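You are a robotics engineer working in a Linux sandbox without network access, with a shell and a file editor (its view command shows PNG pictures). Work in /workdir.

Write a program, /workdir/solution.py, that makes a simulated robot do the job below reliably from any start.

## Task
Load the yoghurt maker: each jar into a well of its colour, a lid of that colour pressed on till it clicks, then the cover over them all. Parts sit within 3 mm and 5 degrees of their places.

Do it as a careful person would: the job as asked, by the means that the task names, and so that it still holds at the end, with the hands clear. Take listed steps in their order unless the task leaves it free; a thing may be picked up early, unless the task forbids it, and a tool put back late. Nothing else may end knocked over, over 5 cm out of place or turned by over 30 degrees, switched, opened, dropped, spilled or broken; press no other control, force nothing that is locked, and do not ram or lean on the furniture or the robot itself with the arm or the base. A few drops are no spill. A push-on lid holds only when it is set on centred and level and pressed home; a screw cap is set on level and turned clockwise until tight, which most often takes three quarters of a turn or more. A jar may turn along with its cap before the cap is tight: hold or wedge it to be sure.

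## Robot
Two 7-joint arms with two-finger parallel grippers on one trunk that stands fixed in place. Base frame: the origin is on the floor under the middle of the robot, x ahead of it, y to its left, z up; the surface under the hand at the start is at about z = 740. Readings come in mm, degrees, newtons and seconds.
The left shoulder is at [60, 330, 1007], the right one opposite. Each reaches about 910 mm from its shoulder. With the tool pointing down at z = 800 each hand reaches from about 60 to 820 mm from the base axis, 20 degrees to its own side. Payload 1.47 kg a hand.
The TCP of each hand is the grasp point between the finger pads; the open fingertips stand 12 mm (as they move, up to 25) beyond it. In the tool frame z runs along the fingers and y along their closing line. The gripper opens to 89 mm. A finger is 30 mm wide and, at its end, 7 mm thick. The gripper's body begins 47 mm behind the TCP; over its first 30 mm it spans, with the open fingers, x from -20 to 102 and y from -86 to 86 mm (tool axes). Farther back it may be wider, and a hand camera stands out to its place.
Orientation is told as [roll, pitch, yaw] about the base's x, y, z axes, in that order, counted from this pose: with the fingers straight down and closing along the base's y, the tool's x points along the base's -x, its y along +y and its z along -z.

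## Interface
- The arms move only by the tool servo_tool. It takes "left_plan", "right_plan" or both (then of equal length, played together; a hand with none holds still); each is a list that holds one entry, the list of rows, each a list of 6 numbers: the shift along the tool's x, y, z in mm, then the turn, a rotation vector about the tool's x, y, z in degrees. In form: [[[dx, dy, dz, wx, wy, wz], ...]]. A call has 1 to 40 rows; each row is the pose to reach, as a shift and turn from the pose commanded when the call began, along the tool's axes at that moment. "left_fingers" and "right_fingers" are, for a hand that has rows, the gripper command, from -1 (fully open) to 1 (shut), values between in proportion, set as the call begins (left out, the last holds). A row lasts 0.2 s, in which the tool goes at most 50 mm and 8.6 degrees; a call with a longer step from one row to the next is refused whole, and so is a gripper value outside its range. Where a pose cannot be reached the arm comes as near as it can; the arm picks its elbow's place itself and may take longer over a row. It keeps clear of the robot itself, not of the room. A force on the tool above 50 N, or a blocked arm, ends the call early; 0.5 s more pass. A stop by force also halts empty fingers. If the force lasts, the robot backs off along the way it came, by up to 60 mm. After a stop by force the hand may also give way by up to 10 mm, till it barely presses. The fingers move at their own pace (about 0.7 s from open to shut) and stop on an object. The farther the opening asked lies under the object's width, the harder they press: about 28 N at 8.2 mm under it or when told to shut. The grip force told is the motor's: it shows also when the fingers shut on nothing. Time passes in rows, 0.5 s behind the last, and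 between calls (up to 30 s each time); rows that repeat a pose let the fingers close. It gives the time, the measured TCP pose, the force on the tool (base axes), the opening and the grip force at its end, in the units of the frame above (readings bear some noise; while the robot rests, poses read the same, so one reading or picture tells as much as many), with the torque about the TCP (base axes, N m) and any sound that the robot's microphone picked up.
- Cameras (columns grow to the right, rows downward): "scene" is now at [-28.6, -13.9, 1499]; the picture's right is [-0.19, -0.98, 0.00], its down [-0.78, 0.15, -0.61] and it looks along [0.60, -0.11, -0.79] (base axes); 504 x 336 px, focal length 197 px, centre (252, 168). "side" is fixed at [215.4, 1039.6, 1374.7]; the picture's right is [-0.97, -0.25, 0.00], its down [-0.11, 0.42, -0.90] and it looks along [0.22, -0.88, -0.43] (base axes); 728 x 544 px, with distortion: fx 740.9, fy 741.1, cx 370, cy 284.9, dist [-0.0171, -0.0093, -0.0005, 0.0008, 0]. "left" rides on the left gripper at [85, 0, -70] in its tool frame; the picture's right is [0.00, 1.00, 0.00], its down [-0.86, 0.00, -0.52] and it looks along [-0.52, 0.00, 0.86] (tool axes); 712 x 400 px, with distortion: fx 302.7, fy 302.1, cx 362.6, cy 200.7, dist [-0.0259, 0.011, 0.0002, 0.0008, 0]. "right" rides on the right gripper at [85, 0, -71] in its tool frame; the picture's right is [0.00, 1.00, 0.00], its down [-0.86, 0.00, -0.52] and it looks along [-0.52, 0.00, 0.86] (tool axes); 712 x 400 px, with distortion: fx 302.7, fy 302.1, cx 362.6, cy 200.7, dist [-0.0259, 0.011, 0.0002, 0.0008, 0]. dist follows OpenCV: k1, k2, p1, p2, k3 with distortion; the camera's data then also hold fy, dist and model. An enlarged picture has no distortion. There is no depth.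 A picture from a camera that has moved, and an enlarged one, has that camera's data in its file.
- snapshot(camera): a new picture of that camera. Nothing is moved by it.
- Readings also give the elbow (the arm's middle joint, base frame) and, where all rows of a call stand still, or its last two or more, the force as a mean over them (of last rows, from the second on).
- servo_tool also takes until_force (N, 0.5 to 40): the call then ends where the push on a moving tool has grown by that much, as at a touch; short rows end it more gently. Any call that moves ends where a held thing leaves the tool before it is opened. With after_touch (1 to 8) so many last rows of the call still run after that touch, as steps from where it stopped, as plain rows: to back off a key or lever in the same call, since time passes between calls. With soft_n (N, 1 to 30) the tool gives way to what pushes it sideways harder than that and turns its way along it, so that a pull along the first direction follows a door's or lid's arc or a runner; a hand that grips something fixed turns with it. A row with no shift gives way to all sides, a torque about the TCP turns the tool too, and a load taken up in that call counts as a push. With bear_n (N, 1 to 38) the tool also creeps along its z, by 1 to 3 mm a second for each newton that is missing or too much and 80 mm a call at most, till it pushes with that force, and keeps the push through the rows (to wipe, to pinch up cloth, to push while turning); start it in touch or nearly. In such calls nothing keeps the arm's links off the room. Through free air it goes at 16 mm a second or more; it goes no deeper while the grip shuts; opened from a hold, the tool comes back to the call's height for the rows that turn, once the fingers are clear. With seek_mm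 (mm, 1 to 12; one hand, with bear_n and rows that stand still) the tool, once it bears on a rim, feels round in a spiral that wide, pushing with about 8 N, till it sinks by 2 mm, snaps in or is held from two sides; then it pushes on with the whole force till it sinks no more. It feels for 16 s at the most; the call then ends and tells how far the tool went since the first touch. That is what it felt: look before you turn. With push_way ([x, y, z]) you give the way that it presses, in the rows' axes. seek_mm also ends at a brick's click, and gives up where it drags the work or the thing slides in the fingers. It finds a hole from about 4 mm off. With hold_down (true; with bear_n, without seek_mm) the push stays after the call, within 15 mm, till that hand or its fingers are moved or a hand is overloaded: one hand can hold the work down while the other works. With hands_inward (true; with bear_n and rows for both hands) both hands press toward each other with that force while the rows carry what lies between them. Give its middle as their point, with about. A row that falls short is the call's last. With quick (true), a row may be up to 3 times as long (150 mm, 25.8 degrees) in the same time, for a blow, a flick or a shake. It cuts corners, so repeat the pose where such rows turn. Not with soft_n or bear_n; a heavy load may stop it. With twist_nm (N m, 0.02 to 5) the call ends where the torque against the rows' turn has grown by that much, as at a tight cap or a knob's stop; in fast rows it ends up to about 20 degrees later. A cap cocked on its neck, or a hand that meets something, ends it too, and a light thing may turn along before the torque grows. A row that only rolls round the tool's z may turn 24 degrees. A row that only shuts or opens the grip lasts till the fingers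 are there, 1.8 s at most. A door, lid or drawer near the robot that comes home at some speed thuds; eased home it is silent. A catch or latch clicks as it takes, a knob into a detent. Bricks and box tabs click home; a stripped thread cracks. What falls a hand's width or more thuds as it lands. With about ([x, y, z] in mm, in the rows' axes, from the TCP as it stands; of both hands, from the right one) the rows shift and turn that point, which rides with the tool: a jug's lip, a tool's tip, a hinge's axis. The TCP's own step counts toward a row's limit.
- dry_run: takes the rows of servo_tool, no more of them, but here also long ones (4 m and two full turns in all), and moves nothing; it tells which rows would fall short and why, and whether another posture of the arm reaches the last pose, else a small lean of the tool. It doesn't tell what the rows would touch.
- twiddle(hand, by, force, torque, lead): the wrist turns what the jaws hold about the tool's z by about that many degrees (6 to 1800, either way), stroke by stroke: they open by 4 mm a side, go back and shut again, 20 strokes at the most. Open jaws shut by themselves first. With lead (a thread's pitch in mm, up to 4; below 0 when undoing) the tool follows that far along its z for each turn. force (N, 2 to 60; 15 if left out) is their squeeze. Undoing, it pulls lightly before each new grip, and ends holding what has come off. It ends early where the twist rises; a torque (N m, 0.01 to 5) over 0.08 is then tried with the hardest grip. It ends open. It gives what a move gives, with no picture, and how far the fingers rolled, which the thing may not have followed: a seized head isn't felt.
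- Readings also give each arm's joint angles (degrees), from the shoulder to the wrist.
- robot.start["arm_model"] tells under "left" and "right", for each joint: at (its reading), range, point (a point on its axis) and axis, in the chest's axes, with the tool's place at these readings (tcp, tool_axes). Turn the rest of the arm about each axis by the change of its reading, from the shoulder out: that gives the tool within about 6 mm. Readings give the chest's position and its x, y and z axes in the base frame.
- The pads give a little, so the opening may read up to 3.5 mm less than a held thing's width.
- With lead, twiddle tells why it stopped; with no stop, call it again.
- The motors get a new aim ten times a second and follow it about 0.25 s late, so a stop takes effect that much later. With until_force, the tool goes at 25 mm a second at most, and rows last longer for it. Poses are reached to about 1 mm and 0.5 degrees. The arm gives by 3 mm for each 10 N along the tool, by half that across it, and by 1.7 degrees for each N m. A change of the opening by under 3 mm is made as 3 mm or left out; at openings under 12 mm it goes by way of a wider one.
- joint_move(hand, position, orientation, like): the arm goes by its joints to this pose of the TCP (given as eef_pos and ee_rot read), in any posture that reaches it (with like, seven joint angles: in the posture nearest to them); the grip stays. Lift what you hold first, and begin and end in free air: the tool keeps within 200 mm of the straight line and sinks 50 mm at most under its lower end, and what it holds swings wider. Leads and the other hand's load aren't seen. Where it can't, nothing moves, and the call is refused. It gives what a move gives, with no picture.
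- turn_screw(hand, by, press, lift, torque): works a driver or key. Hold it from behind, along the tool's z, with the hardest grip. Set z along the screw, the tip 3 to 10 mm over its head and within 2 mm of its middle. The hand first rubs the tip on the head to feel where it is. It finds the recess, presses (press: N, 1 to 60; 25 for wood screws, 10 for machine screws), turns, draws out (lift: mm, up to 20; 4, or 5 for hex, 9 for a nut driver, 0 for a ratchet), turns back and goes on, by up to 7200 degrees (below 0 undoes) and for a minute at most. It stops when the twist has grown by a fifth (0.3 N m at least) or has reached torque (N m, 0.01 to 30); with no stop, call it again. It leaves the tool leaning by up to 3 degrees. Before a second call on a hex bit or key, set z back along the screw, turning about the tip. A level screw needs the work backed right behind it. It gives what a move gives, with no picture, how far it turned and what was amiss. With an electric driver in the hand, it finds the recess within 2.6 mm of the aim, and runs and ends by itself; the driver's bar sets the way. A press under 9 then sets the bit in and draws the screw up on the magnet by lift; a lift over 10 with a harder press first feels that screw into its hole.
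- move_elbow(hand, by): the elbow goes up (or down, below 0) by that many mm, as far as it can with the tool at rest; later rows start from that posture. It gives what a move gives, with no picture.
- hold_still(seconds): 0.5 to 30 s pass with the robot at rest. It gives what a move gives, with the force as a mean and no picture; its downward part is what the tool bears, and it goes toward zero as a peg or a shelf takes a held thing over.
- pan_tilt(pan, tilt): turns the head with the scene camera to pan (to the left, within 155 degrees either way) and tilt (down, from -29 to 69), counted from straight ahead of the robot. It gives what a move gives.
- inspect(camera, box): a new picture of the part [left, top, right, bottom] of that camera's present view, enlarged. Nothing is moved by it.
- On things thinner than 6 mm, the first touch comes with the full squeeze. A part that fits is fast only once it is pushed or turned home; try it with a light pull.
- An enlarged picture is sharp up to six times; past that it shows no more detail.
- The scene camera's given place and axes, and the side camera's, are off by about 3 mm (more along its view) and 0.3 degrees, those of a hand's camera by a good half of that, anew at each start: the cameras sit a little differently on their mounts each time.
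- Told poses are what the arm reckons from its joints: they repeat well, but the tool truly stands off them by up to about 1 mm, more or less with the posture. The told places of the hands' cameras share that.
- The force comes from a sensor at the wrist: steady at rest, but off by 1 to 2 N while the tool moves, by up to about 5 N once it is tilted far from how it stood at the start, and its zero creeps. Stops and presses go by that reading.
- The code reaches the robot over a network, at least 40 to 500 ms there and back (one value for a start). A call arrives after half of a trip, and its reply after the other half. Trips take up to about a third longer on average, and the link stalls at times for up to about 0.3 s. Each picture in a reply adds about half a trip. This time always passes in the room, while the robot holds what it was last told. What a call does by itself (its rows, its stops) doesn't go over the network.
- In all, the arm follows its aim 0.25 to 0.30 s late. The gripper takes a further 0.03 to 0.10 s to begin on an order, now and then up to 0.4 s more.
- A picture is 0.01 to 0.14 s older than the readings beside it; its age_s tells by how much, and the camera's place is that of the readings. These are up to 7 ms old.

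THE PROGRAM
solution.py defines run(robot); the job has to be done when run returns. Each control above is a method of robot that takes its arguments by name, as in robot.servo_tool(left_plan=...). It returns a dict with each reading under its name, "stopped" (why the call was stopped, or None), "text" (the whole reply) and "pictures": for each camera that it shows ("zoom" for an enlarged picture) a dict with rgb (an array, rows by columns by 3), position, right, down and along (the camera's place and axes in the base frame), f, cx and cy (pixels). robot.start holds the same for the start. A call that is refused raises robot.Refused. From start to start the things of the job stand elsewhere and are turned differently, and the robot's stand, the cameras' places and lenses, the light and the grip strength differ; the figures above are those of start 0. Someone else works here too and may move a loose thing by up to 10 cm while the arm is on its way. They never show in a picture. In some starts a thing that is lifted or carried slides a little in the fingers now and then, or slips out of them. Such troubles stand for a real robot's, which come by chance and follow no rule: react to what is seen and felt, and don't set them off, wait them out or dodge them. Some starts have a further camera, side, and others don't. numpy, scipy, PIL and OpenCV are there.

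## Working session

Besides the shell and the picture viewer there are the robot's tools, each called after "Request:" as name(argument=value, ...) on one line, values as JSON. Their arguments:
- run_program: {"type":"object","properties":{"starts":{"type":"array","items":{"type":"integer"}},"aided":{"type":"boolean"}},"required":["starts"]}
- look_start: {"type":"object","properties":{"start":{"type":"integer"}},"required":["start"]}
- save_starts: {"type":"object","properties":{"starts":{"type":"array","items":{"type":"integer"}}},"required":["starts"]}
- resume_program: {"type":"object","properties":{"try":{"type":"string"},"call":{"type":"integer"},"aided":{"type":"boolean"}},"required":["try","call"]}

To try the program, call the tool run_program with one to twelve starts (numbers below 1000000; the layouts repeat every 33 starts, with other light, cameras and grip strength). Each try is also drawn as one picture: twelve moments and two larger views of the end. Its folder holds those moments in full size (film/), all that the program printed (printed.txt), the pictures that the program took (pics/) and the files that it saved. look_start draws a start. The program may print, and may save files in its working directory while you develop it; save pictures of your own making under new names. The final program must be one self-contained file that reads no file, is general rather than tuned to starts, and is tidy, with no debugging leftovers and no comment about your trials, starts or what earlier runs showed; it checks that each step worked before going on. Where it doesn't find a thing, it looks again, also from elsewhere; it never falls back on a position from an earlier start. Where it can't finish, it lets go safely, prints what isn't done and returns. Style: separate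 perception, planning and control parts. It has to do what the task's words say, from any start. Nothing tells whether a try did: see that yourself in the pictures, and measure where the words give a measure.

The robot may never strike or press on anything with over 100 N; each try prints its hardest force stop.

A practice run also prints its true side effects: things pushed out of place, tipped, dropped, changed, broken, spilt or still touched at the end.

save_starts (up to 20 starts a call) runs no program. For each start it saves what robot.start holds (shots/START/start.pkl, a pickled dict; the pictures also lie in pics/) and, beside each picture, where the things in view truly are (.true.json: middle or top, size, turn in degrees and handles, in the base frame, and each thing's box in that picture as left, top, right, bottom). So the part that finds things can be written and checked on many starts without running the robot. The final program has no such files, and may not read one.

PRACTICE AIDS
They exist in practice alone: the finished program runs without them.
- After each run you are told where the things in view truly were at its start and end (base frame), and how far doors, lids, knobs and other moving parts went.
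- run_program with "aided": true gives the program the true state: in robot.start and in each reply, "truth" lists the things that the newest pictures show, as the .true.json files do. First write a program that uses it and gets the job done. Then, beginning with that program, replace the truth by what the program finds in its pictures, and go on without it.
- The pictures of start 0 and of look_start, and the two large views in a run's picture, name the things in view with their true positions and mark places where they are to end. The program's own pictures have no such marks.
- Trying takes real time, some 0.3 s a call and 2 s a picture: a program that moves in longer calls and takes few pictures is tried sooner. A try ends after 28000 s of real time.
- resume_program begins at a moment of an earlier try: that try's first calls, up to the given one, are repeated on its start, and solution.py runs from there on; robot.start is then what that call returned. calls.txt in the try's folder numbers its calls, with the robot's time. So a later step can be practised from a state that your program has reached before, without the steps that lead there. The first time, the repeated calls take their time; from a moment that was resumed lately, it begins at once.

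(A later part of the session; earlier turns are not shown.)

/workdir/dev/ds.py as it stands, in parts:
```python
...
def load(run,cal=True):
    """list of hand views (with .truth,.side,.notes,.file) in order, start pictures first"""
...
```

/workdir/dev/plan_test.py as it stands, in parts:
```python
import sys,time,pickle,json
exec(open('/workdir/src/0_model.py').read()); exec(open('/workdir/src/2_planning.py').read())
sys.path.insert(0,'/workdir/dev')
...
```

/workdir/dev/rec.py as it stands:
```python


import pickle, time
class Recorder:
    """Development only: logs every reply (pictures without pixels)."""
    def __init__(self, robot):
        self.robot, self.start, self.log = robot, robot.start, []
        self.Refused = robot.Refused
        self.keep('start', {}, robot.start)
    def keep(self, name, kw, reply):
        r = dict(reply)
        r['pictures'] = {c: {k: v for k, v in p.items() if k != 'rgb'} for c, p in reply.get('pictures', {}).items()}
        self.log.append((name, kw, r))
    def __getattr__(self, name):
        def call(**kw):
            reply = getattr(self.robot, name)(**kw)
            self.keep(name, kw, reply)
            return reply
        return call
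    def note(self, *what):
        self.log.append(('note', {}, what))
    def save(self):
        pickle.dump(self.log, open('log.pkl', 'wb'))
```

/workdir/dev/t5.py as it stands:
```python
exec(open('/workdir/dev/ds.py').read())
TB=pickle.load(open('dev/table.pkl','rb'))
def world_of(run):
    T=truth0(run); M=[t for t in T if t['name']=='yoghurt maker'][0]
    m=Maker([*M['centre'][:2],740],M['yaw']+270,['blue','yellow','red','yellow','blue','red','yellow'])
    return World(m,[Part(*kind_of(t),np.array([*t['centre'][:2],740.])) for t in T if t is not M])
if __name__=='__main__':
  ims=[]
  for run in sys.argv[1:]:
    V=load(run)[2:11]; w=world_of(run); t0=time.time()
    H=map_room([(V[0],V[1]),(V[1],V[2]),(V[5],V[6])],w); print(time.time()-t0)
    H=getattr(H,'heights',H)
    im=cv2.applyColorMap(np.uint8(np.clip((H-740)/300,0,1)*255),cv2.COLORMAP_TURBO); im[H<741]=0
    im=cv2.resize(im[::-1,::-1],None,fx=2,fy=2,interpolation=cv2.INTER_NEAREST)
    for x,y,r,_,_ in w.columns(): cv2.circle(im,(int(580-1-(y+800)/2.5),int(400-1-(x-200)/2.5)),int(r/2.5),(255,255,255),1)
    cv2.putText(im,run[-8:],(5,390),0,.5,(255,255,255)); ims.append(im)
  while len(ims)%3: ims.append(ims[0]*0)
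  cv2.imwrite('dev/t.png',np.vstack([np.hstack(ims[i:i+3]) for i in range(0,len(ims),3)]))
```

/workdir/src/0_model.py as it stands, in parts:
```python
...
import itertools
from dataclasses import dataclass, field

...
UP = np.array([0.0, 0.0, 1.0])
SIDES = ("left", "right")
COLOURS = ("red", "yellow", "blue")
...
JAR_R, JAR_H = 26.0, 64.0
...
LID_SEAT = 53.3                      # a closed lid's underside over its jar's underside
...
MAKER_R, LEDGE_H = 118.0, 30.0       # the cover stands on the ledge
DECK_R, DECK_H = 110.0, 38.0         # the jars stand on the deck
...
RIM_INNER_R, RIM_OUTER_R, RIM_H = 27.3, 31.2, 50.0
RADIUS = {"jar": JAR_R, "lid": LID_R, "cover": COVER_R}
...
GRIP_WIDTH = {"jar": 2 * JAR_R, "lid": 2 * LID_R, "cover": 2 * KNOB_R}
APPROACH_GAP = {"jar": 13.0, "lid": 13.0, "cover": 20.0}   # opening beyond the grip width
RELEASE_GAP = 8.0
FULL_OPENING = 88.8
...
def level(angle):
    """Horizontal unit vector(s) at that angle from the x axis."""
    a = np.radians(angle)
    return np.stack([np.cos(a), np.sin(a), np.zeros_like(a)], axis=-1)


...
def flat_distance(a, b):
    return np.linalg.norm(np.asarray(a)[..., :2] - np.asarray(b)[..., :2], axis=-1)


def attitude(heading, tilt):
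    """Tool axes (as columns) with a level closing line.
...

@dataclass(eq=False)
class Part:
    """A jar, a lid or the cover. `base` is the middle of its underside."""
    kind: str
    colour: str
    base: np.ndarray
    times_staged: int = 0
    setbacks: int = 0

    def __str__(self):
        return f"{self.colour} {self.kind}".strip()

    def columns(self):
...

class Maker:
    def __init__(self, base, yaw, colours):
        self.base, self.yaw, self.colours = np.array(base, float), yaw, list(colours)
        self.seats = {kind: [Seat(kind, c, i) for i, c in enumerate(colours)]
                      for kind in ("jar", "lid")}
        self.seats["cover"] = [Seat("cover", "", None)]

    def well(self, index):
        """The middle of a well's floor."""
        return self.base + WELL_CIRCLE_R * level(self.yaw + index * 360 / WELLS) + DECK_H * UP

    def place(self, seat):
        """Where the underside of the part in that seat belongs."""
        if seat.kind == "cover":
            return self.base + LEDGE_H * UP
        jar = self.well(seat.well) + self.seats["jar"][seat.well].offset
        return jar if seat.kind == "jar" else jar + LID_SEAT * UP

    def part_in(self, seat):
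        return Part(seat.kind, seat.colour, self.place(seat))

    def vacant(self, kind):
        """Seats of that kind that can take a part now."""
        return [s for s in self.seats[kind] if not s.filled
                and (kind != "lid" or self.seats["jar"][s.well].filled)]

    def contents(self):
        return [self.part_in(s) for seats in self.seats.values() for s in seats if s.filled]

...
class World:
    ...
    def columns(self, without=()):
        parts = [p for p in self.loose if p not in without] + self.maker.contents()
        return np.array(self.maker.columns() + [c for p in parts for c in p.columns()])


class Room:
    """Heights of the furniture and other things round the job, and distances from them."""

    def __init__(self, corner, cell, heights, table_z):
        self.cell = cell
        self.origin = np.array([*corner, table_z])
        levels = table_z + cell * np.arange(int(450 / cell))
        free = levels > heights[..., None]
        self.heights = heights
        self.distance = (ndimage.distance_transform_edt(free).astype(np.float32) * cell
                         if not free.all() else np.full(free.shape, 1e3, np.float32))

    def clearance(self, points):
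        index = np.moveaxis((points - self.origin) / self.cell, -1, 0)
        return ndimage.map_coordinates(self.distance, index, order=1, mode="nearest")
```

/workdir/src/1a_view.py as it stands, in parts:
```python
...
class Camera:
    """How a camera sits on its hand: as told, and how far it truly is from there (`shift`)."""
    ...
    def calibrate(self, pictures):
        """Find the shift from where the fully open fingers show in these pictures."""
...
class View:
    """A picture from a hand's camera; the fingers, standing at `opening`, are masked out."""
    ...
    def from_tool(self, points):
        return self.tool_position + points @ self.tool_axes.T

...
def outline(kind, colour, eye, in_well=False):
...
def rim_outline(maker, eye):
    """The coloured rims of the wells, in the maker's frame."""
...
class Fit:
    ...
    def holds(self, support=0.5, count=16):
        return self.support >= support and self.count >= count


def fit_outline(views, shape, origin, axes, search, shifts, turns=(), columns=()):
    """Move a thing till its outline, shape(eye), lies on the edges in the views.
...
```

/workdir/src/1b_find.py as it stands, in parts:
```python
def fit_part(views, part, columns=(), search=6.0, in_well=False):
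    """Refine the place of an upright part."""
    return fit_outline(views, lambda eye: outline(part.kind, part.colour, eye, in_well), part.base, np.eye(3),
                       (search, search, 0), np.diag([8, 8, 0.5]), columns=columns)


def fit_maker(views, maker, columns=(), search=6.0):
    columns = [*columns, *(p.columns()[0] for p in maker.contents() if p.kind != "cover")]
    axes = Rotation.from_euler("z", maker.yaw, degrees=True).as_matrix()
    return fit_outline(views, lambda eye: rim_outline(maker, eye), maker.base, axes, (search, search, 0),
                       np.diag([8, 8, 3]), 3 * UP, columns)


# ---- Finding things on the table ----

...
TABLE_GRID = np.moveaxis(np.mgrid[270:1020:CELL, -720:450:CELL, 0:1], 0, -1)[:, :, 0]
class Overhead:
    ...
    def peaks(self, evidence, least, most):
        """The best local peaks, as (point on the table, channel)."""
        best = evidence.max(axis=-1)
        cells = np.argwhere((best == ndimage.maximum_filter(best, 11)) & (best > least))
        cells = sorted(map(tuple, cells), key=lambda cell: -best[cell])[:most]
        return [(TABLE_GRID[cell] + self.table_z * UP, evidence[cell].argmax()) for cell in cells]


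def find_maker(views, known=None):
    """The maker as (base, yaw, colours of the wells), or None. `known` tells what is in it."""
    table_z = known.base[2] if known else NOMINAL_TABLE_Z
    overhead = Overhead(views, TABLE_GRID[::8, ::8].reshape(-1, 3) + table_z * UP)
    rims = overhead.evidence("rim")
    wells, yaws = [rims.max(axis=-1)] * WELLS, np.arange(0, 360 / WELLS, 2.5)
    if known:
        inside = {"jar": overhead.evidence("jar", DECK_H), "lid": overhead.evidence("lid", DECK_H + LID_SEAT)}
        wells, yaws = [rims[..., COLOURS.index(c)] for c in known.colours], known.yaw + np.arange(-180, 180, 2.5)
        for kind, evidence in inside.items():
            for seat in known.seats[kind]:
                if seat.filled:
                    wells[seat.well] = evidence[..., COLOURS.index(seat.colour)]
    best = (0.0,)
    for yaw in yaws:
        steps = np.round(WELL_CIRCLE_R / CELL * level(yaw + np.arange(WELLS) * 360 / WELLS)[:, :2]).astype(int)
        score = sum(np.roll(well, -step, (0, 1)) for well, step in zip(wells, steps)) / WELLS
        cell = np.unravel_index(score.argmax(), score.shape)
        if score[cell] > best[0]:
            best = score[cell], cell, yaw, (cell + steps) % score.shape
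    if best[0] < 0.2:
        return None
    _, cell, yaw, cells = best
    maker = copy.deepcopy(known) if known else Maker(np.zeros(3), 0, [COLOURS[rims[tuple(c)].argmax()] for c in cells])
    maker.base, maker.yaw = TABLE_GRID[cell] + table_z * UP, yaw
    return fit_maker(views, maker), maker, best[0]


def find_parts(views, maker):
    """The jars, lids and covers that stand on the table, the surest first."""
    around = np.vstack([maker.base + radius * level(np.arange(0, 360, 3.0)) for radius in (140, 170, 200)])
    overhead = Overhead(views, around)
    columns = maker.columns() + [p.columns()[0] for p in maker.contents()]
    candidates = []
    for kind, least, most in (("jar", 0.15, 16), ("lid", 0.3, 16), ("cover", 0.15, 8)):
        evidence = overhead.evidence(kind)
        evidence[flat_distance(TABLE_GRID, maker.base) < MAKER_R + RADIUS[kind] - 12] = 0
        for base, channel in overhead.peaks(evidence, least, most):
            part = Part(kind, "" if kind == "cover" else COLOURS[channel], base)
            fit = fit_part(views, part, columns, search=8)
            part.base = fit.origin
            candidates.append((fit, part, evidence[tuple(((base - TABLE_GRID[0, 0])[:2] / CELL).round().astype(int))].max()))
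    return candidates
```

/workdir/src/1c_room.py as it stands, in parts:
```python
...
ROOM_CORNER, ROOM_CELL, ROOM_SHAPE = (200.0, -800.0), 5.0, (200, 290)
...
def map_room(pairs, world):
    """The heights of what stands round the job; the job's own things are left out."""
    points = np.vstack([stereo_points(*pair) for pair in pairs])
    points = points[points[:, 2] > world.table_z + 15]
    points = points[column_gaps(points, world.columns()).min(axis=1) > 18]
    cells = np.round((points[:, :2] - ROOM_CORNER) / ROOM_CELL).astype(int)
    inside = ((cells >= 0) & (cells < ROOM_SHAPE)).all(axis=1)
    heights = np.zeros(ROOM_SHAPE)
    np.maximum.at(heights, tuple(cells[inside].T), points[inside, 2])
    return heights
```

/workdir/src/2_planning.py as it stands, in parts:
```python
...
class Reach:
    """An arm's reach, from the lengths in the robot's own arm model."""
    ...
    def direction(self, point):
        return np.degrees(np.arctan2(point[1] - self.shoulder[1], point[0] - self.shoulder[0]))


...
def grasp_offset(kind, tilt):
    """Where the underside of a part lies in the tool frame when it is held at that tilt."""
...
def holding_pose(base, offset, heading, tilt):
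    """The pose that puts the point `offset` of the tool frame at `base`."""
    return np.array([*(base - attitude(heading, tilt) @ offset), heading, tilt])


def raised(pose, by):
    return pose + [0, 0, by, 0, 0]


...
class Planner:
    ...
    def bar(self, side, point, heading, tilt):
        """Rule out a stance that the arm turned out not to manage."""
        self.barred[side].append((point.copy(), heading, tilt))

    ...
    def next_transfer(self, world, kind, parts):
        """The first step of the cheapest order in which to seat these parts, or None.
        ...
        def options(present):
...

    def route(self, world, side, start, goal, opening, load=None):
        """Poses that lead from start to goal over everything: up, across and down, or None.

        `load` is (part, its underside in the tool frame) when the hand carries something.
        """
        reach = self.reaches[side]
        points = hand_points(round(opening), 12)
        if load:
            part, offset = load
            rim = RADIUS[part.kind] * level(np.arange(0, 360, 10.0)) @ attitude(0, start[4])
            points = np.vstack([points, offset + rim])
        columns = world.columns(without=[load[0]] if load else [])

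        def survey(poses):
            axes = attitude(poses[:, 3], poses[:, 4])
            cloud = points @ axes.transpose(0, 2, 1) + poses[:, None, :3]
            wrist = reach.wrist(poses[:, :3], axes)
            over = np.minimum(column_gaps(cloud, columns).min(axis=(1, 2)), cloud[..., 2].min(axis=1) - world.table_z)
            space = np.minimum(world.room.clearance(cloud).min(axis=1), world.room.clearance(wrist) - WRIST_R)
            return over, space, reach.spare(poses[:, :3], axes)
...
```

View /workdir/dev/t.png

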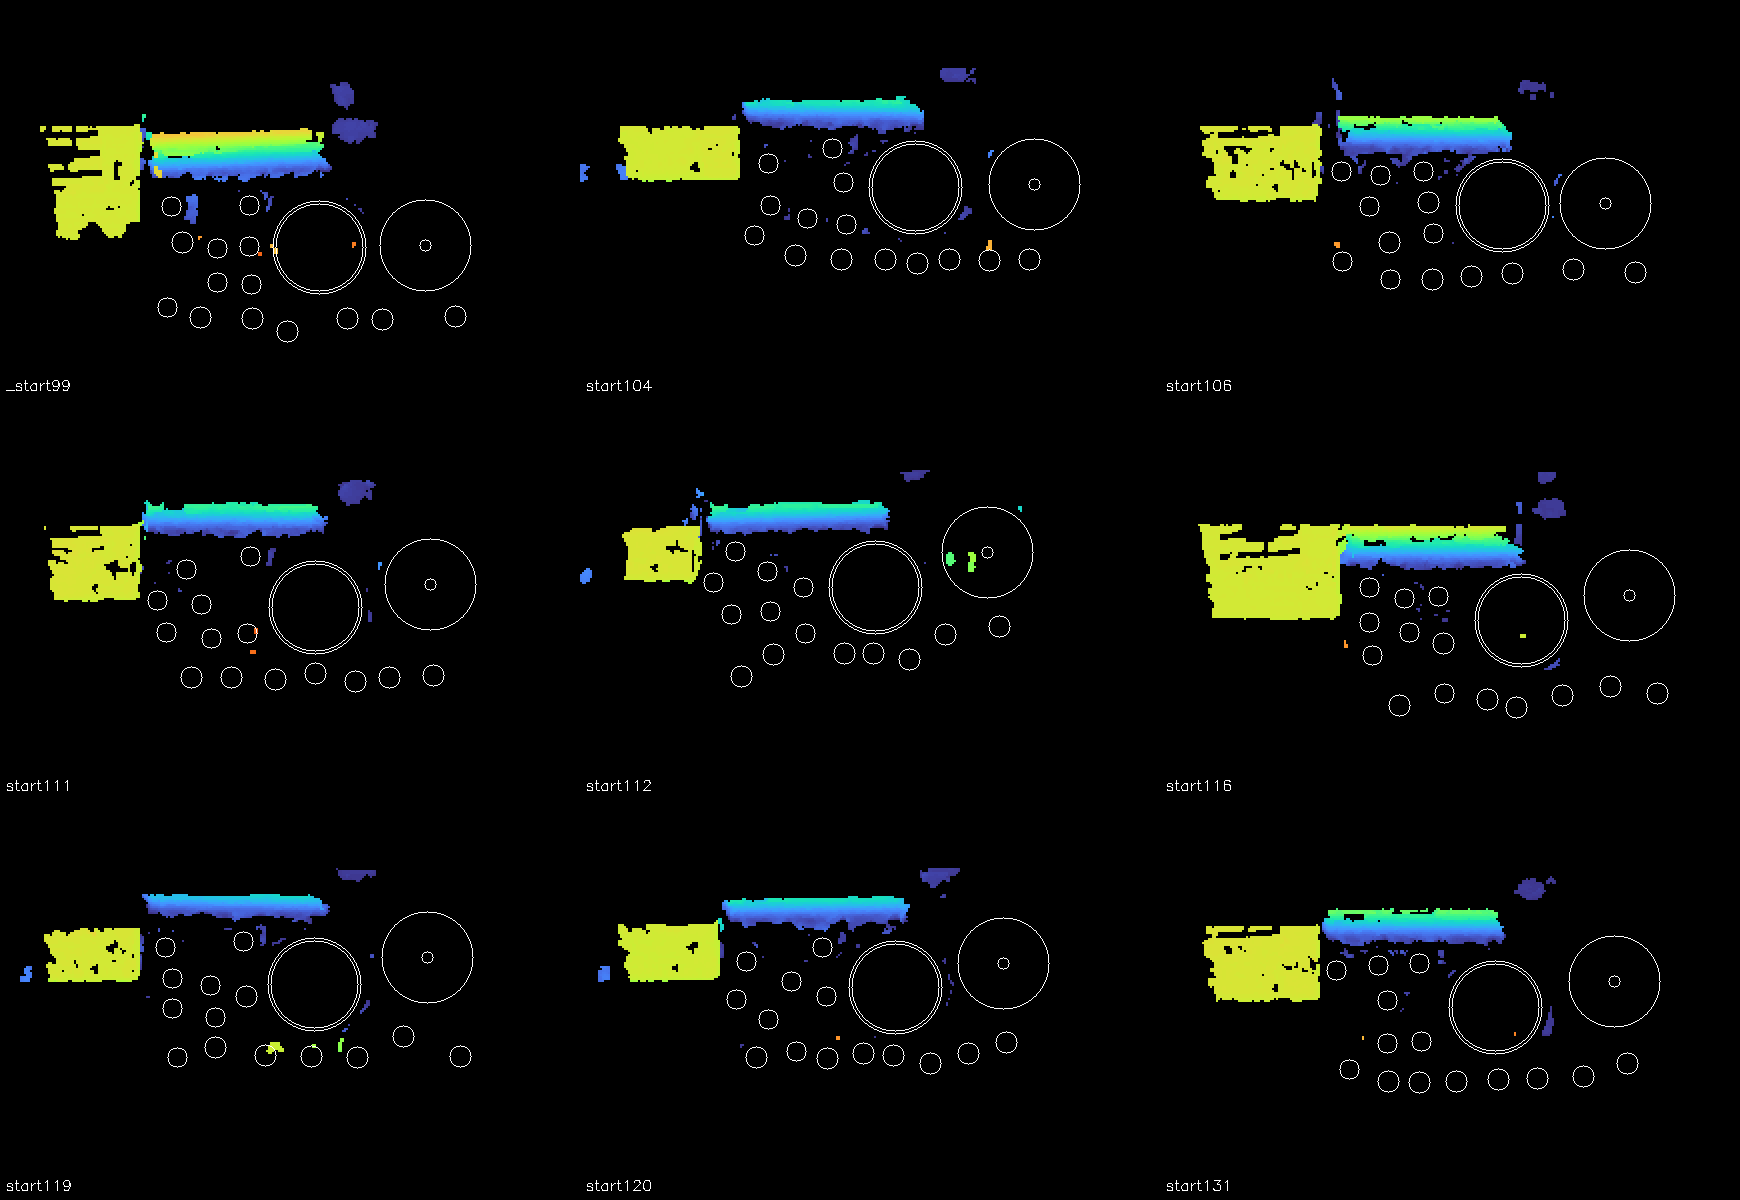

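```bash
cd /workdir; python3 - <<'E'
s=open('src/1c_room.py').read()
s=s.replace("world.table_z + 15]","world.table_z + 22]")
s=s.replace('''    return heights
''','''    heights = ndimage.grey_opening(ndimage.grey_closing(heights, 2), 3)
    patches, _ = ndimage.label(heights > 0)
    heights[np.bincount(patches.ravel())[patches] < 80] = 0         # specks are mismatches
    heights = np.maximum.accumulate(ndimage.grey_closing(heights, 9), axis=0)   # hidden counts as filled
    for x, y, *_ in world.columns():
        i, j = np.round(((x, y) - np.array(ROOM_CORNER)) / ROOM_CELL).astype(int)
        heights[max(i - 4, 0):i + 5, max(j - 4, 0):j + 5] = 0
    return Room(ROOM_CORNER, ROOM_CELL, heights, world.table_z)
''')
open('src/1c_room.py','w').write(s)

s=open('src/1b_find.py').read()
a=s.index('def fit_maker'); b=s.index('# ---- Finding things')
s=s[:a]+'''def fit_grip(view, grip, search, free_lean):
    """Refine where a held part sits: it can slide between the pads and swing about them."""
    x, y, z = view.tool_axes.T
    return fit_outline([view], lambda eye: outline(grip.part.kind, grip.part.colour, eye),
                       view.from_tool(grip.offset), view.tool_axes @ attitude(0, grip.tilt).T,
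                       (search, 1.5, search), (5 * x, 2 * y, 5 * z), [6 * y] if free_lean else [])


def refit_maker(views, maker, columns=(), search=6.0):
    """Bring the maker's place up to date; returns whether the views bear it out."""
    columns = [*columns, *(p.columns()[0] for p in maker.contents() if p.kind != "cover")]
    axes = Rotation.from_euler("z", maker.yaw, degrees=True).as_matrix()
    fit = fit_outline(views, lambda eye: rim_outline(maker, eye), maker.base, axes, (search, search, 0),
                      np.diag([8, 8, 3]), 3 * UP, columns)
    if fit.holds(0.4, 25):
        maker.base = fit.origin
        maker.yaw += Rotation.from_matrix(fit.axes @ axes.T).as_rotvec(degrees=True)[2]
    return fit.holds(0.4, 25)


'''+s[b:]
s=s.replace('''        """The best local peaks, as (point on the table, channel)."""''','''        """The best local peaks, as (point on the table, channel, evidence)."""''')
s=s.replace("evidence[cell].argmax()) for cell in cells]","evidence[cell].argmax(), best[cell]) for cell in cells]")
s=s.replace('''"""The maker as (base, yaw, colours of the wells), or None. `known` tells what is in it."""''','''"""The maker, or None. `known` is the maker as last seen, which tells what is in it."""''')
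s=s.replace("    return fit_maker(views, maker), maker, best[0]","    return maker if refit_maker(views, maker) else None")
a=s.index('    candidates = []\n    for kind, least')
s=s[:a]+'''    candidates = []
    for kind, least_support in (("jar", 0.33), ("lid", 0.4), ("cover", 0.2)):
        evidence = overhead.evidence(kind)
        evidence[flat_distance(TABLE_GRID, maker.base) < MAKER_R + RADIUS[kind] - 12] = 0
        for base, channel, strength in overhead.peaks(evidence, 0.35, 4 if kind == "cover" else 14):
            part = Part(kind, "" if kind == "cover" else COLOURS[channel], base)
            fit = fit_part(views, part, columns, search=8)
            part.base = np.array([*fit.origin[:2], base[2]])
            if fit.holds(least_support, 30) and strength * fit.support > 0.6 * least_support:
                candidates.append((strength * fit.support / least_support, part))
    parts = []
    for _, part in sorted(candidates, key=lambda candidate: -candidate[0]):
        if all(flat_distance(part.base, p.base) > RADIUS[part.kind] + RADIUS[p.kind] - 12 for p in parts):
            parts.append(part)
    return parts
'''
open('src/1b_find.py','w').write(s)

s=open('src/0_model.py').read()
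s=s.replace('''class Maker:
''','''@dataclass
class Grip:
    """A part in the fingers. Its underside is at `offset` in the tool frame, and it stands
    upright when the hand has that `tilt`. It was taken at `heading`."""
    part: Part
    offset: np.ndarray
    tilt: float
    heading: float


class Maker:
''')
s=s.replace('''        self.heights = heights
''','''        self.heights = heights
''')
open('src/0_model.py','w').write(s)

s=open('src/2_planning.py').read()
s=s.replace('''    def route(self, world, side, start, goal, opening, load=None):
        """Poses that lead from start to goal over everything: up, across and down, or None.

        `load` is (part, its underside in the tool frame) when the hand carries something.
        """''','''    def route(self, world, side, start, goal, opening, grip=None):
        """Poses that lead from start to goal over everything: up, across and down, or None."""''')
s=s.replace('''        if load:
            part, offset = load
            rim = RADIUS[part.kind] * level(np.arange(0, 360, 10.0)) @ attitude(0, start[4])
            points = np.vstack([points, offset + rim])
        columns = world.columns(without=[load[0]] if load else [])''','''        if grip:
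            rim = RADIUS[grip.part.kind] * level(np.arange(0, 360, 10.0)) @ attitude(0, grip.tilt)
            points = np.vstack([points, grip.offset + rim])
        columns = world.columns(without=[grip.part] if grip else [])''')
open('src/2_planning.py','w').write(s)
E
cat > src/3a_arm.py <<'E'


# ======================================================================================
# Control: moving the arms, and checking each step
# ======================================================================================

BRISK, GENTLE, CAREFUL, CREEP = (40.0, 7.5), (24.0, 5.5), (4.0, 2.0), (1.2, 1.0)   # mm, degrees a row
MAX_ROWS, MAX_TURN = 40, 120.0       # of one call
SETTLING_ROWS = 2
SHUT = 0.0


class Setback(Exception):
    """A step did not go as planned; the table has to be looked over again."""


class OutOfReach(Setback):
    """The arm did not get to the pose that it was sent to."""


class Arm:
    """One arm and its camera. Rows count from the commanded pose, so that is tracked (`aim`)."""

    def __init__(self, robot, side):
        self.robot, self.side, self.grip = robot, side, None
        self.reach = Reach(robot.start["arm_model"][side], np.array(robot.start["chest position"]))
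        self.read(robot.start)
        self.camera = Camera(robot.start["pictures"][side], self.position, self.axes)
        self.aim = self.position, self.axes
        outward = 1 if side == "left" else -1
        self.heading = self.reach.direction(self.position) + outward * robot.start[f"{side}_joint angles"][6]
        self.rest = np.array([*(self.reach.shoulder + (300, 90 * outward, 70)), 0, 0])

    def read(self, reply):
        self.position = np.array(reply[f"{self.side}_eef_pos"], float)
        turned = Rotation.from_euler("xyz", reply[f"{self.side}_ee_rot"], degrees=True)
        self.axes = turned.as_matrix() @ np.diag([-1.0, 1.0, -1.0])
        self.force = np.array(reply[f"{self.side}_force"], float)
        self.opening = reply[f"{self.side}_opening"]
        self.sounds = " ".join(line for line in reply["text"].splitlines() if line.startswith("heard"))

    @property
    def pose(self):
        """The commanded pose; its heading counts on past a half turn, as the wrist does."""
        position, (x, y, z) = self.aim[0], self.aim[1].T
        turned = (np.degrees(np.arctan2(y[0], -y[1])) - self.heading + 180) % 360 - 180
        return np.array([*position, self.heading + turned, np.degrees(np.arctan2(x[2], -z[2]))])

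    def picture(self):
        return self.robot.snapshot(camera=self.side)["pictures"][self.side]

    def look(self):
        """A view from here, with the arm at rest and free. Later moves count from its pose."""
        view = View(self.picture(), self.camera, self.opening)
        self.aim = view.tool_position, view.tool_axes
        return view

    def calls(self, poses, pace):
        """The way through these poses, cut into rows and those into calls."""
        last, rows = self.pose, []
        for pose in poses:
            steps = max(np.linalg.norm(pose[:3] - last[:3]) / pace[0],
                        np.linalg.norm(pose[3:] - last[3:]) / pace[1])
            if steps > 0.02 or not rows:
                rows += [*np.linspace(last, pose, int(steps) + 2)[1:], *[pose] * SETTLING_ROWS]
            last = pose
        start, call = self.pose, []
        for row in rows:
            if len(call) == MAX_ROWS or abs(row[3] - start[3]) > MAX_TURN:
                yield np.array(call)
                start, call = call[-1], []
            call.append(row)
        yield np.array(call)

    def send(self, poses, opening=None, **options):
        """One servo call; returns why it was stopped, or None."""
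        position, axes = self.aim
        attitudes = attitude(poses[:, 3], poses[:, 4])
        turns = Rotation.from_matrix(axes.T @ attitudes).as_rotvec(degrees=True)
        options[f"{self.side}_plan"] = [np.hstack([(poses[:, :3] - position) @ axes, turns]).tolist()]
        if opening is not None:
            options[f"{self.side}_fingers"] = float(np.clip(1 - 2 * opening / FULL_OPENING, -1, 1))
        reply = self.robot.servo_tool(**options)
        self.read(reply)
        self.heading = poses[-1, 3]
        self.aim = (self.position, self.axes) if reply["stopped"] else (poses[-1, :3], attitudes[-1])
        if self.grip and self.opening < GRIP_WIDTH[self.grip.part.kind] - 8:
            part, self.grip = self.grip.part, None
            raise Setback(f"the {part} slipped out of the fingers")
        return reply["stopped"]

    def lags(self):
        """Whether the tool stands well off its aim; if so the aim is taken back to the tool."""
        angle = Rotation.from_matrix(self.axes.T @ self.aim[1]).magnitude()
        if np.linalg.norm(self.position - self.aim[0]) < 4 and np.degrees(angle) < 2:
            return False
        self.aim = self.position, self.axes
        return True

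    def move(self, poses, pace, opening=None):
        """Go through the poses, in free air."""
        for call in self.calls(poses, pace):
            stopped = self.send(call, opening)
            if stopped:
                raise Setback(f"the {self.side} arm was stopped: {stopped}")
        if self.lags():
            raise OutOfReach(f"the {self.side} arm fell short of its goal")

    def feel(self, pose, pace, force):
        """Go toward the pose till something pushes back with that force; returns whether it did."""
        return any(self.send(call, until_force=force) for call in self.calls([pose], pace))

    def set_fingers(self, opening):
        self.send(np.array([self.pose] * 4), opening)
E
cat > src/3b_job.py <<'E'


# Viewpoints (x, y, tilt) for looking the table over; neighbours of one tilt make stereo pairs.
SURVEY_HEIGHT = 1075.0
SURVEY = {"left": [(620, 300, 40), (620, 190, 40), (620, 10, 40), (520, 10, 20), (520, 190, 20), (520, 300, 20)],
          "right": [(620, -450, 40), (620, -330, 40), (620, -190, 40), (520, -190, 20), (520, -430, 20)]}
SURVEY_SHIFTS = [(0, 0, 0), (50, -55, 15), (-45, 60, 30)]      # to look again from elsewhere

HOVER = {"jar": 50.0, "lid": 40.0, "cover": 42.0}              # over the grasp, for a closer look
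# Heights of a part's underside over its seat: from where on it has to be in line, and how
# high it may come to rest and still be in.
ENTRY = {"jar": RIM_H - DECK_H, "lid": JAR_H - LID_SEAT, "cover": DECK_H - LEDGE_H}
SEATED = {"jar": 4.0, "lid": 5.5, "cover": 4.0}
SEATING_FORCE = {"jar": 9.0, "lid": 7.0, "cover": 7.0}
NUDGES = [(0, 0), (0, 0), (1.3, 0), (-1.3, 0), (0, 1.3), (0, -1.3)]
TOUCH_FORCE, MAX_PRESS = 6.0, 44.0
MAX_SETBACKS = 14


class Job:
    def __init__(self, robot):
        self.arms = {side: Arm(robot, side) for side in SIDES}
        self.planner = Planner({side: arm.reach for side, arm in self.arms.items()})
        self.world = None

    # ---- The whole job ----

    def do(self):
        """Load the maker as far as that can be done."""
        for attempt in range(MAX_SETBACKS):
            try:
                self.clear_hands()
                self.survey()
                for kind in ("jar", "lid", "cover"):
                    self.fill(kind)
                return
            except Setback as setback:
                print(f"Setback: {setback}")

    def fill(self, kind):
        """Seat all parts of one kind."""
        while self.world.maker.vacant(kind):
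            parts = [part for part in self.world.loose if part.kind == kind]
            transfer = self.planner.next_transfer(self.world, kind, parts)
            if not transfer:
                raise Setback(f"no {kind} for the places left is in sight and in reach")
            arm = self.arms[transfer.side]
            for other in self.arms.values():
                if other is not arm:
                    self.park(other)
            try:
                self.pick(arm, transfer)
                if transfer.seat:
                    self.seat(arm, transfer.seat, transfer.place_heading)
                else:
                    transfer.part.times_staged += 1
                    self.set_down(arm, transfer.spot, transfer.place_heading)
            except Setback:
                transfer.part.setbacks += 1
                raise

    def undone(self):
        if not self.world:
            return ["the yoghurt maker was not found"]
        return [f"the {seat} is not in place" for seats in self.world.maker.seats.values()
                for seat in seats if not seat.filled]

    # ---- Getting about ----

    def travel(self, arm, goal, opening=None):
        """Take the hand, with what it holds, over everything to the goal."""
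        route = self.planner.route(self.world, arm.side, arm.pose, goal, max(opening or 0, arm.opening), arm.grip)
        if not route:
            raise OutOfReach(f"the {arm.side} hand has no free way")
        if np.linalg.norm(route[0] - arm.pose) > 1:
            arm.move(route[:1], GENTLE if arm.grip else BRISK)
        arm.move(route[1:], GENTLE if arm.grip else BRISK, opening)

    def approach(self, arm, goal, point, opening=None):
        """Travel to a stance over that point; if the arm can't manage it, rule it out."""
        try:
            self.travel(arm, goal, opening)
        except OutOfReach:
            self.planner.bar(arm.side, point, goal[3], goal[4])
            raise

    def park(self, arm):
        if np.linalg.norm(arm.pose - arm.rest) < 5:
            return
        route = self.world and self.planner.route(self.world, arm.side, arm.pose, arm.rest, arm.opening)
        arm.move(route or [raised(arm.pose, max(arm.rest[2] - arm.pose[2], 0)), arm.rest], BRISK)

    def clear_hands(self):
        """Set down whatever is held and take both hands out of the way."""
        for arm in self.arms.values():
            if arm.grip:
                self.set_down(arm, arm.grip.part.base, arm.grip.heading)
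        for arm in self.arms.values():
            self.park(arm)

    # ---- Looking the table over ----

    def look_round(self, shift):
        """Views from above the table, and the pairs of them that suit stereo."""
        views, pairs = [], []
        for side, viewpoints in SURVEY.items():
            arm, pictures = self.arms[side], []
            for x, y, tilt in viewpoints:
                arm.move([np.array([*np.add((x, y, SURVEY_HEIGHT), shift), 0, tilt])], BRISK, FULL_OPENING)
                pictures.append(arm.picture())
            arm.move([arm.rest], BRISK)
            if not self.world:
                arm.camera.calibrate(pictures)
            own = [View(picture, arm.camera, FULL_OPENING) for picture in pictures]
            pairs += [(own[i], own[i + 1]) for i in range(len(own) - 1) if viewpoints[i][2] == viewpoints[i + 1][2]]
            views += own
        return views, pairs

    def survey(self):
        """Find the maker, the loose parts and the room; look from elsewhere for what is missing."""
        views, pairs, world = [], [], None
        for shift in SURVEY_SHIFTS:
            more_views, more_pairs = self.look_round(shift)
            views, pairs = views + more_views, pairs + more_pairs
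            maker = find_maker(views, self.world and self.world.maker)
            if maker:
                world = World(maker, find_parts(views, maker))
                if not world.missing():
                    break
        if not world:
            raise Setback("the yoghurt maker is not in sight")
        world.take_over(self.world)
        world.room = world.room or map_room(pairs, world)
        self.world = world

    # ---- Taking and setting down ----

    def locate(self, arm, part):
        """Bring the places of the part and of its neighbours up to date from a closer look."""
        view, found = arm.look(), False
        for other in self.world.loose:
            if other is part or other.kind != "cover" and flat_distance(other.base, part.base) < 130:
                fit = fit_part([view], other, self.world.columns(without=[other]))
                if fit.holds(0.3 if other.kind == "cover" else 0.5, 20):
                    other.base, found = np.array([*fit.origin[:2], other.base[2]]), found or other is part
        if not found:
            raise Setback(f"the {part} is no longer where it was")

    def pick(self, arm, transfer):
        part, heading, tilt = transfer.part, transfer.pick_heading, transfer.tilt
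        offset, width = grasp_offset(part.kind, tilt), GRIP_WIDTH[part.kind]

        def grasp(height=0.0):
            return raised(holding_pose(part.base, offset, heading, tilt), height)

        self.approach(arm, grasp(HOVER[part.kind]), part.base, width + APPROACH_GAP[part.kind])
        self.locate(arm, part)
        arm.move([grasp(HOVER[part.kind] - 4)], CAREFUL)
        if arm.feel(grasp(), CAREFUL, TOUCH_FORCE) and arm.position[2] > grasp(3)[2]:
            arm.move([raised(arm.pose, 20)], CAREFUL)
            self.planner.bar(arm.side, part.base, heading, tilt)
            raise Setback(f"something is in the fingers' way to the {part}")
        self.locate(arm, part)
        if flat_distance(grasp(), arm.pose) > 1.5:
            arm.move([grasp()], CAREFUL)
        arm.set_fingers(SHUT)
        if abs(arm.opening - width) > 4:
            arm.set_fingers(width + APPROACH_GAP[part.kind])
            raise Setback(f"the fingers did not close on the {part}")
        arm.grip = Grip(part, offset, tilt, heading)
        self.check_grip(arm, arm.look())

    def check_grip(self, arm, view):
        """See where the held part sits now; it may have slid or swung in the fingers."""
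        grip = arm.grip
        fit = fit_grip(view, grip, 9, True)
        if not fit.holds(0.35):
            return
        up = fit.axes[:, 2] @ view.tool_axes
        tilt = np.degrees(np.arctan2(up[0], -up[2]))
        grip.offset = (fit.origin - view.tool_position) @ view.tool_axes
        if abs(tilt - grip.tilt) > 2.5:
            grip.tilt = tilt
        else:
            grip.offset = (fit_grip(view, grip, 2, False).origin - view.tool_position) @ view.tool_axes

    def height_over(self, arm, base):
        """How high the held part's underside is over that place."""
        return (arm.position + arm.axes @ arm.grip.offset - base)[2]

    def release(self, arm):
        """Let go and rise clear of the part."""
        kind, arm.grip = arm.grip.part.kind, None
        arm.set_fingers(GRIP_WIDTH[kind] + RELEASE_GAP)
        arm.move([raised(arm.pose, 12)], CAREFUL)
        arm.move([raised(arm.pose, HOVER[kind] - 12)], GENTLE)

    def set_down(self, arm, spot, heading):
        """Stand the held part on the table."""
        grip = arm.grip
        self.approach(arm, raised(holding_pose(spot, grip.offset, heading, grip.tilt), HOVER[grip.part.kind]), spot)
        self.check_grip(arm, arm.look())
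        standing = holding_pose(spot, grip.offset, heading, grip.tilt)
        if not arm.feel(raised(standing, 5), CAREFUL, TOUCH_FORCE):
            arm.feel(raised(standing, -8), CREEP, TOUCH_FORCE)
        if self.height_over(arm, spot) > 6:
            arm.move([raised(arm.pose, 15)], CAREFUL)
            raise Setback(f"something is in the way of setting the {grip.part} down")
        grip.part.base = np.array(spot)
        self.release(arm)

    # ---- Seating ----

    def line_up(self, arm, seat, heading, nudge=(0, 0)):
        """Look at the held part and its seat in one picture; returns the pose that seats it."""
        view, grip, maker = arm.look(), arm.grip, self.world.maker
        self.check_grip(arm, view)
        held = Part(grip.part.kind, grip.part.colour, view.from_tool(grip.offset))
        hiding = [] if seat.kind == "cover" else held.columns()
        if not refit_maker([view], maker, hiding + [p.columns()[0] for p in self.world.loose if p is not grip.part]):
            raise Setback("the yoghurt maker is no longer where it was")
        if seat.kind == "lid":
            refit_jar([view], maker, maker.seats["jar"][seat.well], hiding)
        return holding_pose(maker.place(seat) + (*nudge, 0), grip.offset, heading, grip.tilt)

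    def seat(self, arm, seat, heading):
        """Carry the held part to its seat, put it in and see that it sits there."""
        grip, maker, kind = arm.grip, self.world.maker, seat.kind
        tops = [column[4] for part in maker.contents() for column in part.columns()]
        high = max(tops + [maker.base[2] + RIM_H]) - maker.place(seat)[2] + 18
        seated = holding_pose(maker.place(seat), grip.offset, heading, grip.tilt)
        self.approach(arm, raised(seated, high), maker.place(seat))
        seated = self.line_up(arm, seat, heading)
        arm.move([raised(seated, high - 4)], CAREFUL)
        if arm.feel(raised(seated, ENTRY[kind] + 5), CAREFUL, TOUCH_FORCE):
            arm.move([raised(arm.pose, 15)], CAREFUL)
            raise Setback(f"something is in the way to the place of the {seat}")
        for nudge in NUDGES:
            seated = self.line_up(arm, seat, heading, nudge)
            arm.move([raised(seated, ENTRY[kind] + 3)], CREEP)
            touched = arm.feel(raised(seated, -10), CREEP, SEATING_FORCE[kind])
            note("seat", str(seat), touched, self.height_over(arm, maker.place(seat)), arm.force)
            if touched and self.height_over(arm, maker.place(seat)) < SEATED[kind]:
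                break
            arm.move([np.array([*arm.pose[:2], seated[2] + ENTRY[kind] + 5, *seated[3:]])], CAREFUL)
        else:
            raise Setback(f"the {seat} does not go in")
        if kind == "lid":
            self.press_home(arm, seat)
        self.release(arm)
        self.world.loose.remove(grip.part)
        seat.filled = True
        self.confirm(arm, seat)

    def press_home(self, arm, seat):
        """Push the held lid down, harder and harder, till it clicks."""
        start = arm.pose
        for depth in range(6, 44, 4):
            if "snap" in arm.sounds or "click" in arm.sounds or arm.force[2] > MAX_PRESS - 5:
                break
            arm.send(np.linspace(arm.pose, raised(start, -depth), 5)[1:])
        clicked = "snap" in arm.sounds or "click" in arm.sounds
        note("press", clicked, arm.force, arm.position - start[:3])
        arm.send(np.linspace(arm.pose, raised(start, -1), 7)[1:])
        if not clicked:
            raise Setback(f"the {seat} does not click")

    def confirm(self, arm, seat):
        view, maker = arm.look(), self.world.maker
        refit_maker([view], maker)
        if seat.kind == "jar":
            refit_jar([view], maker, seat)


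def note(*what):
    ROBOT.note(*what)
    print(*[np.round(w, 1) if isinstance(w, (np.ndarray, float)) else w for w in what])


def run(robot):
    global ROBOT
    robot = ROBOT = Recorder(robot)
    job = Job(robot)
    try:
        job.do()
        job.clear_hands()
    finally:
        robot.save()
    for line in job.undone():
        print(f"Not done: {line}")
E
python3 - <<'E'
s=open('/workdir/src/0_model.py').read()
s=s.replace('''        return np.array(self.maker.columns() + [c for p in parts for c in p.columns()])
''','''        return np.array(self.maker.columns() + [c for p in parts for c in p.columns()])

    def missing(self):
        """(kind, colour) of the parts that are neither in the maker nor known to lie about."""
        wanted = Counter((s.kind, s.colour) for seats in self.maker.seats.values() for s in seats if not s.filled)
        return list((wanted - Counter((p.kind, p.colour) for p in self.loose)).elements())

    def take_over(self, earlier):
        """Keep what an earlier look at the table has taught."""
        self.known_table = [self.maker.base] + [part.base for part in self.loose]
        if earlier:
            self.room = earlier.room
            self.known_table += earlier.known_table
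            for part, old in itertools.product(self.loose, earlier.loose):
                if part.kind == old.kind and flat_distance(part.base, old.base) < 20:
                    part.times_staged, part.setbacks = old.times_staged, old.setbacks
''')
s=s.replace("from dataclasses import","from collections import Counter\nfrom dataclasses import")
open('/workdir/src/0_model.py','w').write(s)
s=open('/workdir/src/1b_find.py').read()
s=s.replace('''# ---- Finding things''','''def refit_jar(views, maker, seat, columns=()):
    """Bring a seated jar's place in its well up to date; returns whether the views bear it out."""
    jar = maker.part_in(seat)
    others = [p.columns()[0] for p in maker.contents() if flat_distance(p.base, jar.base) > 1]
    fit = fit_part(views, jar, [*columns, *others], search=3, in_well=True)
    offset = (fit.origin - maker.well(seat.well)) * (1, 1, 0)
    seen = fit.holds(0.5, 12) and np.linalg.norm(offset) < 3
    if seen:
        seat.offset = offset
    return seen


# ---- Finding things''')
open('/workdir/src/1b_find.py','w').write(s)
E
cat > dev/build.sh <<'E'
cd /workdir; cat src/0*.py src/1*.py src/2*.py src/3*.py > solution.py; [ "$1" = final ] || cat dev/rec.py >> solution.py; python3 -m py_compile solution.py && wc -l solution.py
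E
sh dev/build.sh; python3 -m pyflakes solution.py 2>&1 | head; OMP_NUM_THREADS=1 python3 dev/t5.py runs/009_start{99,104,106,111,112,116,119,120,131} >/dev/null
```

```text
1419 solution.py
python3.13: No module named pyflakes
```

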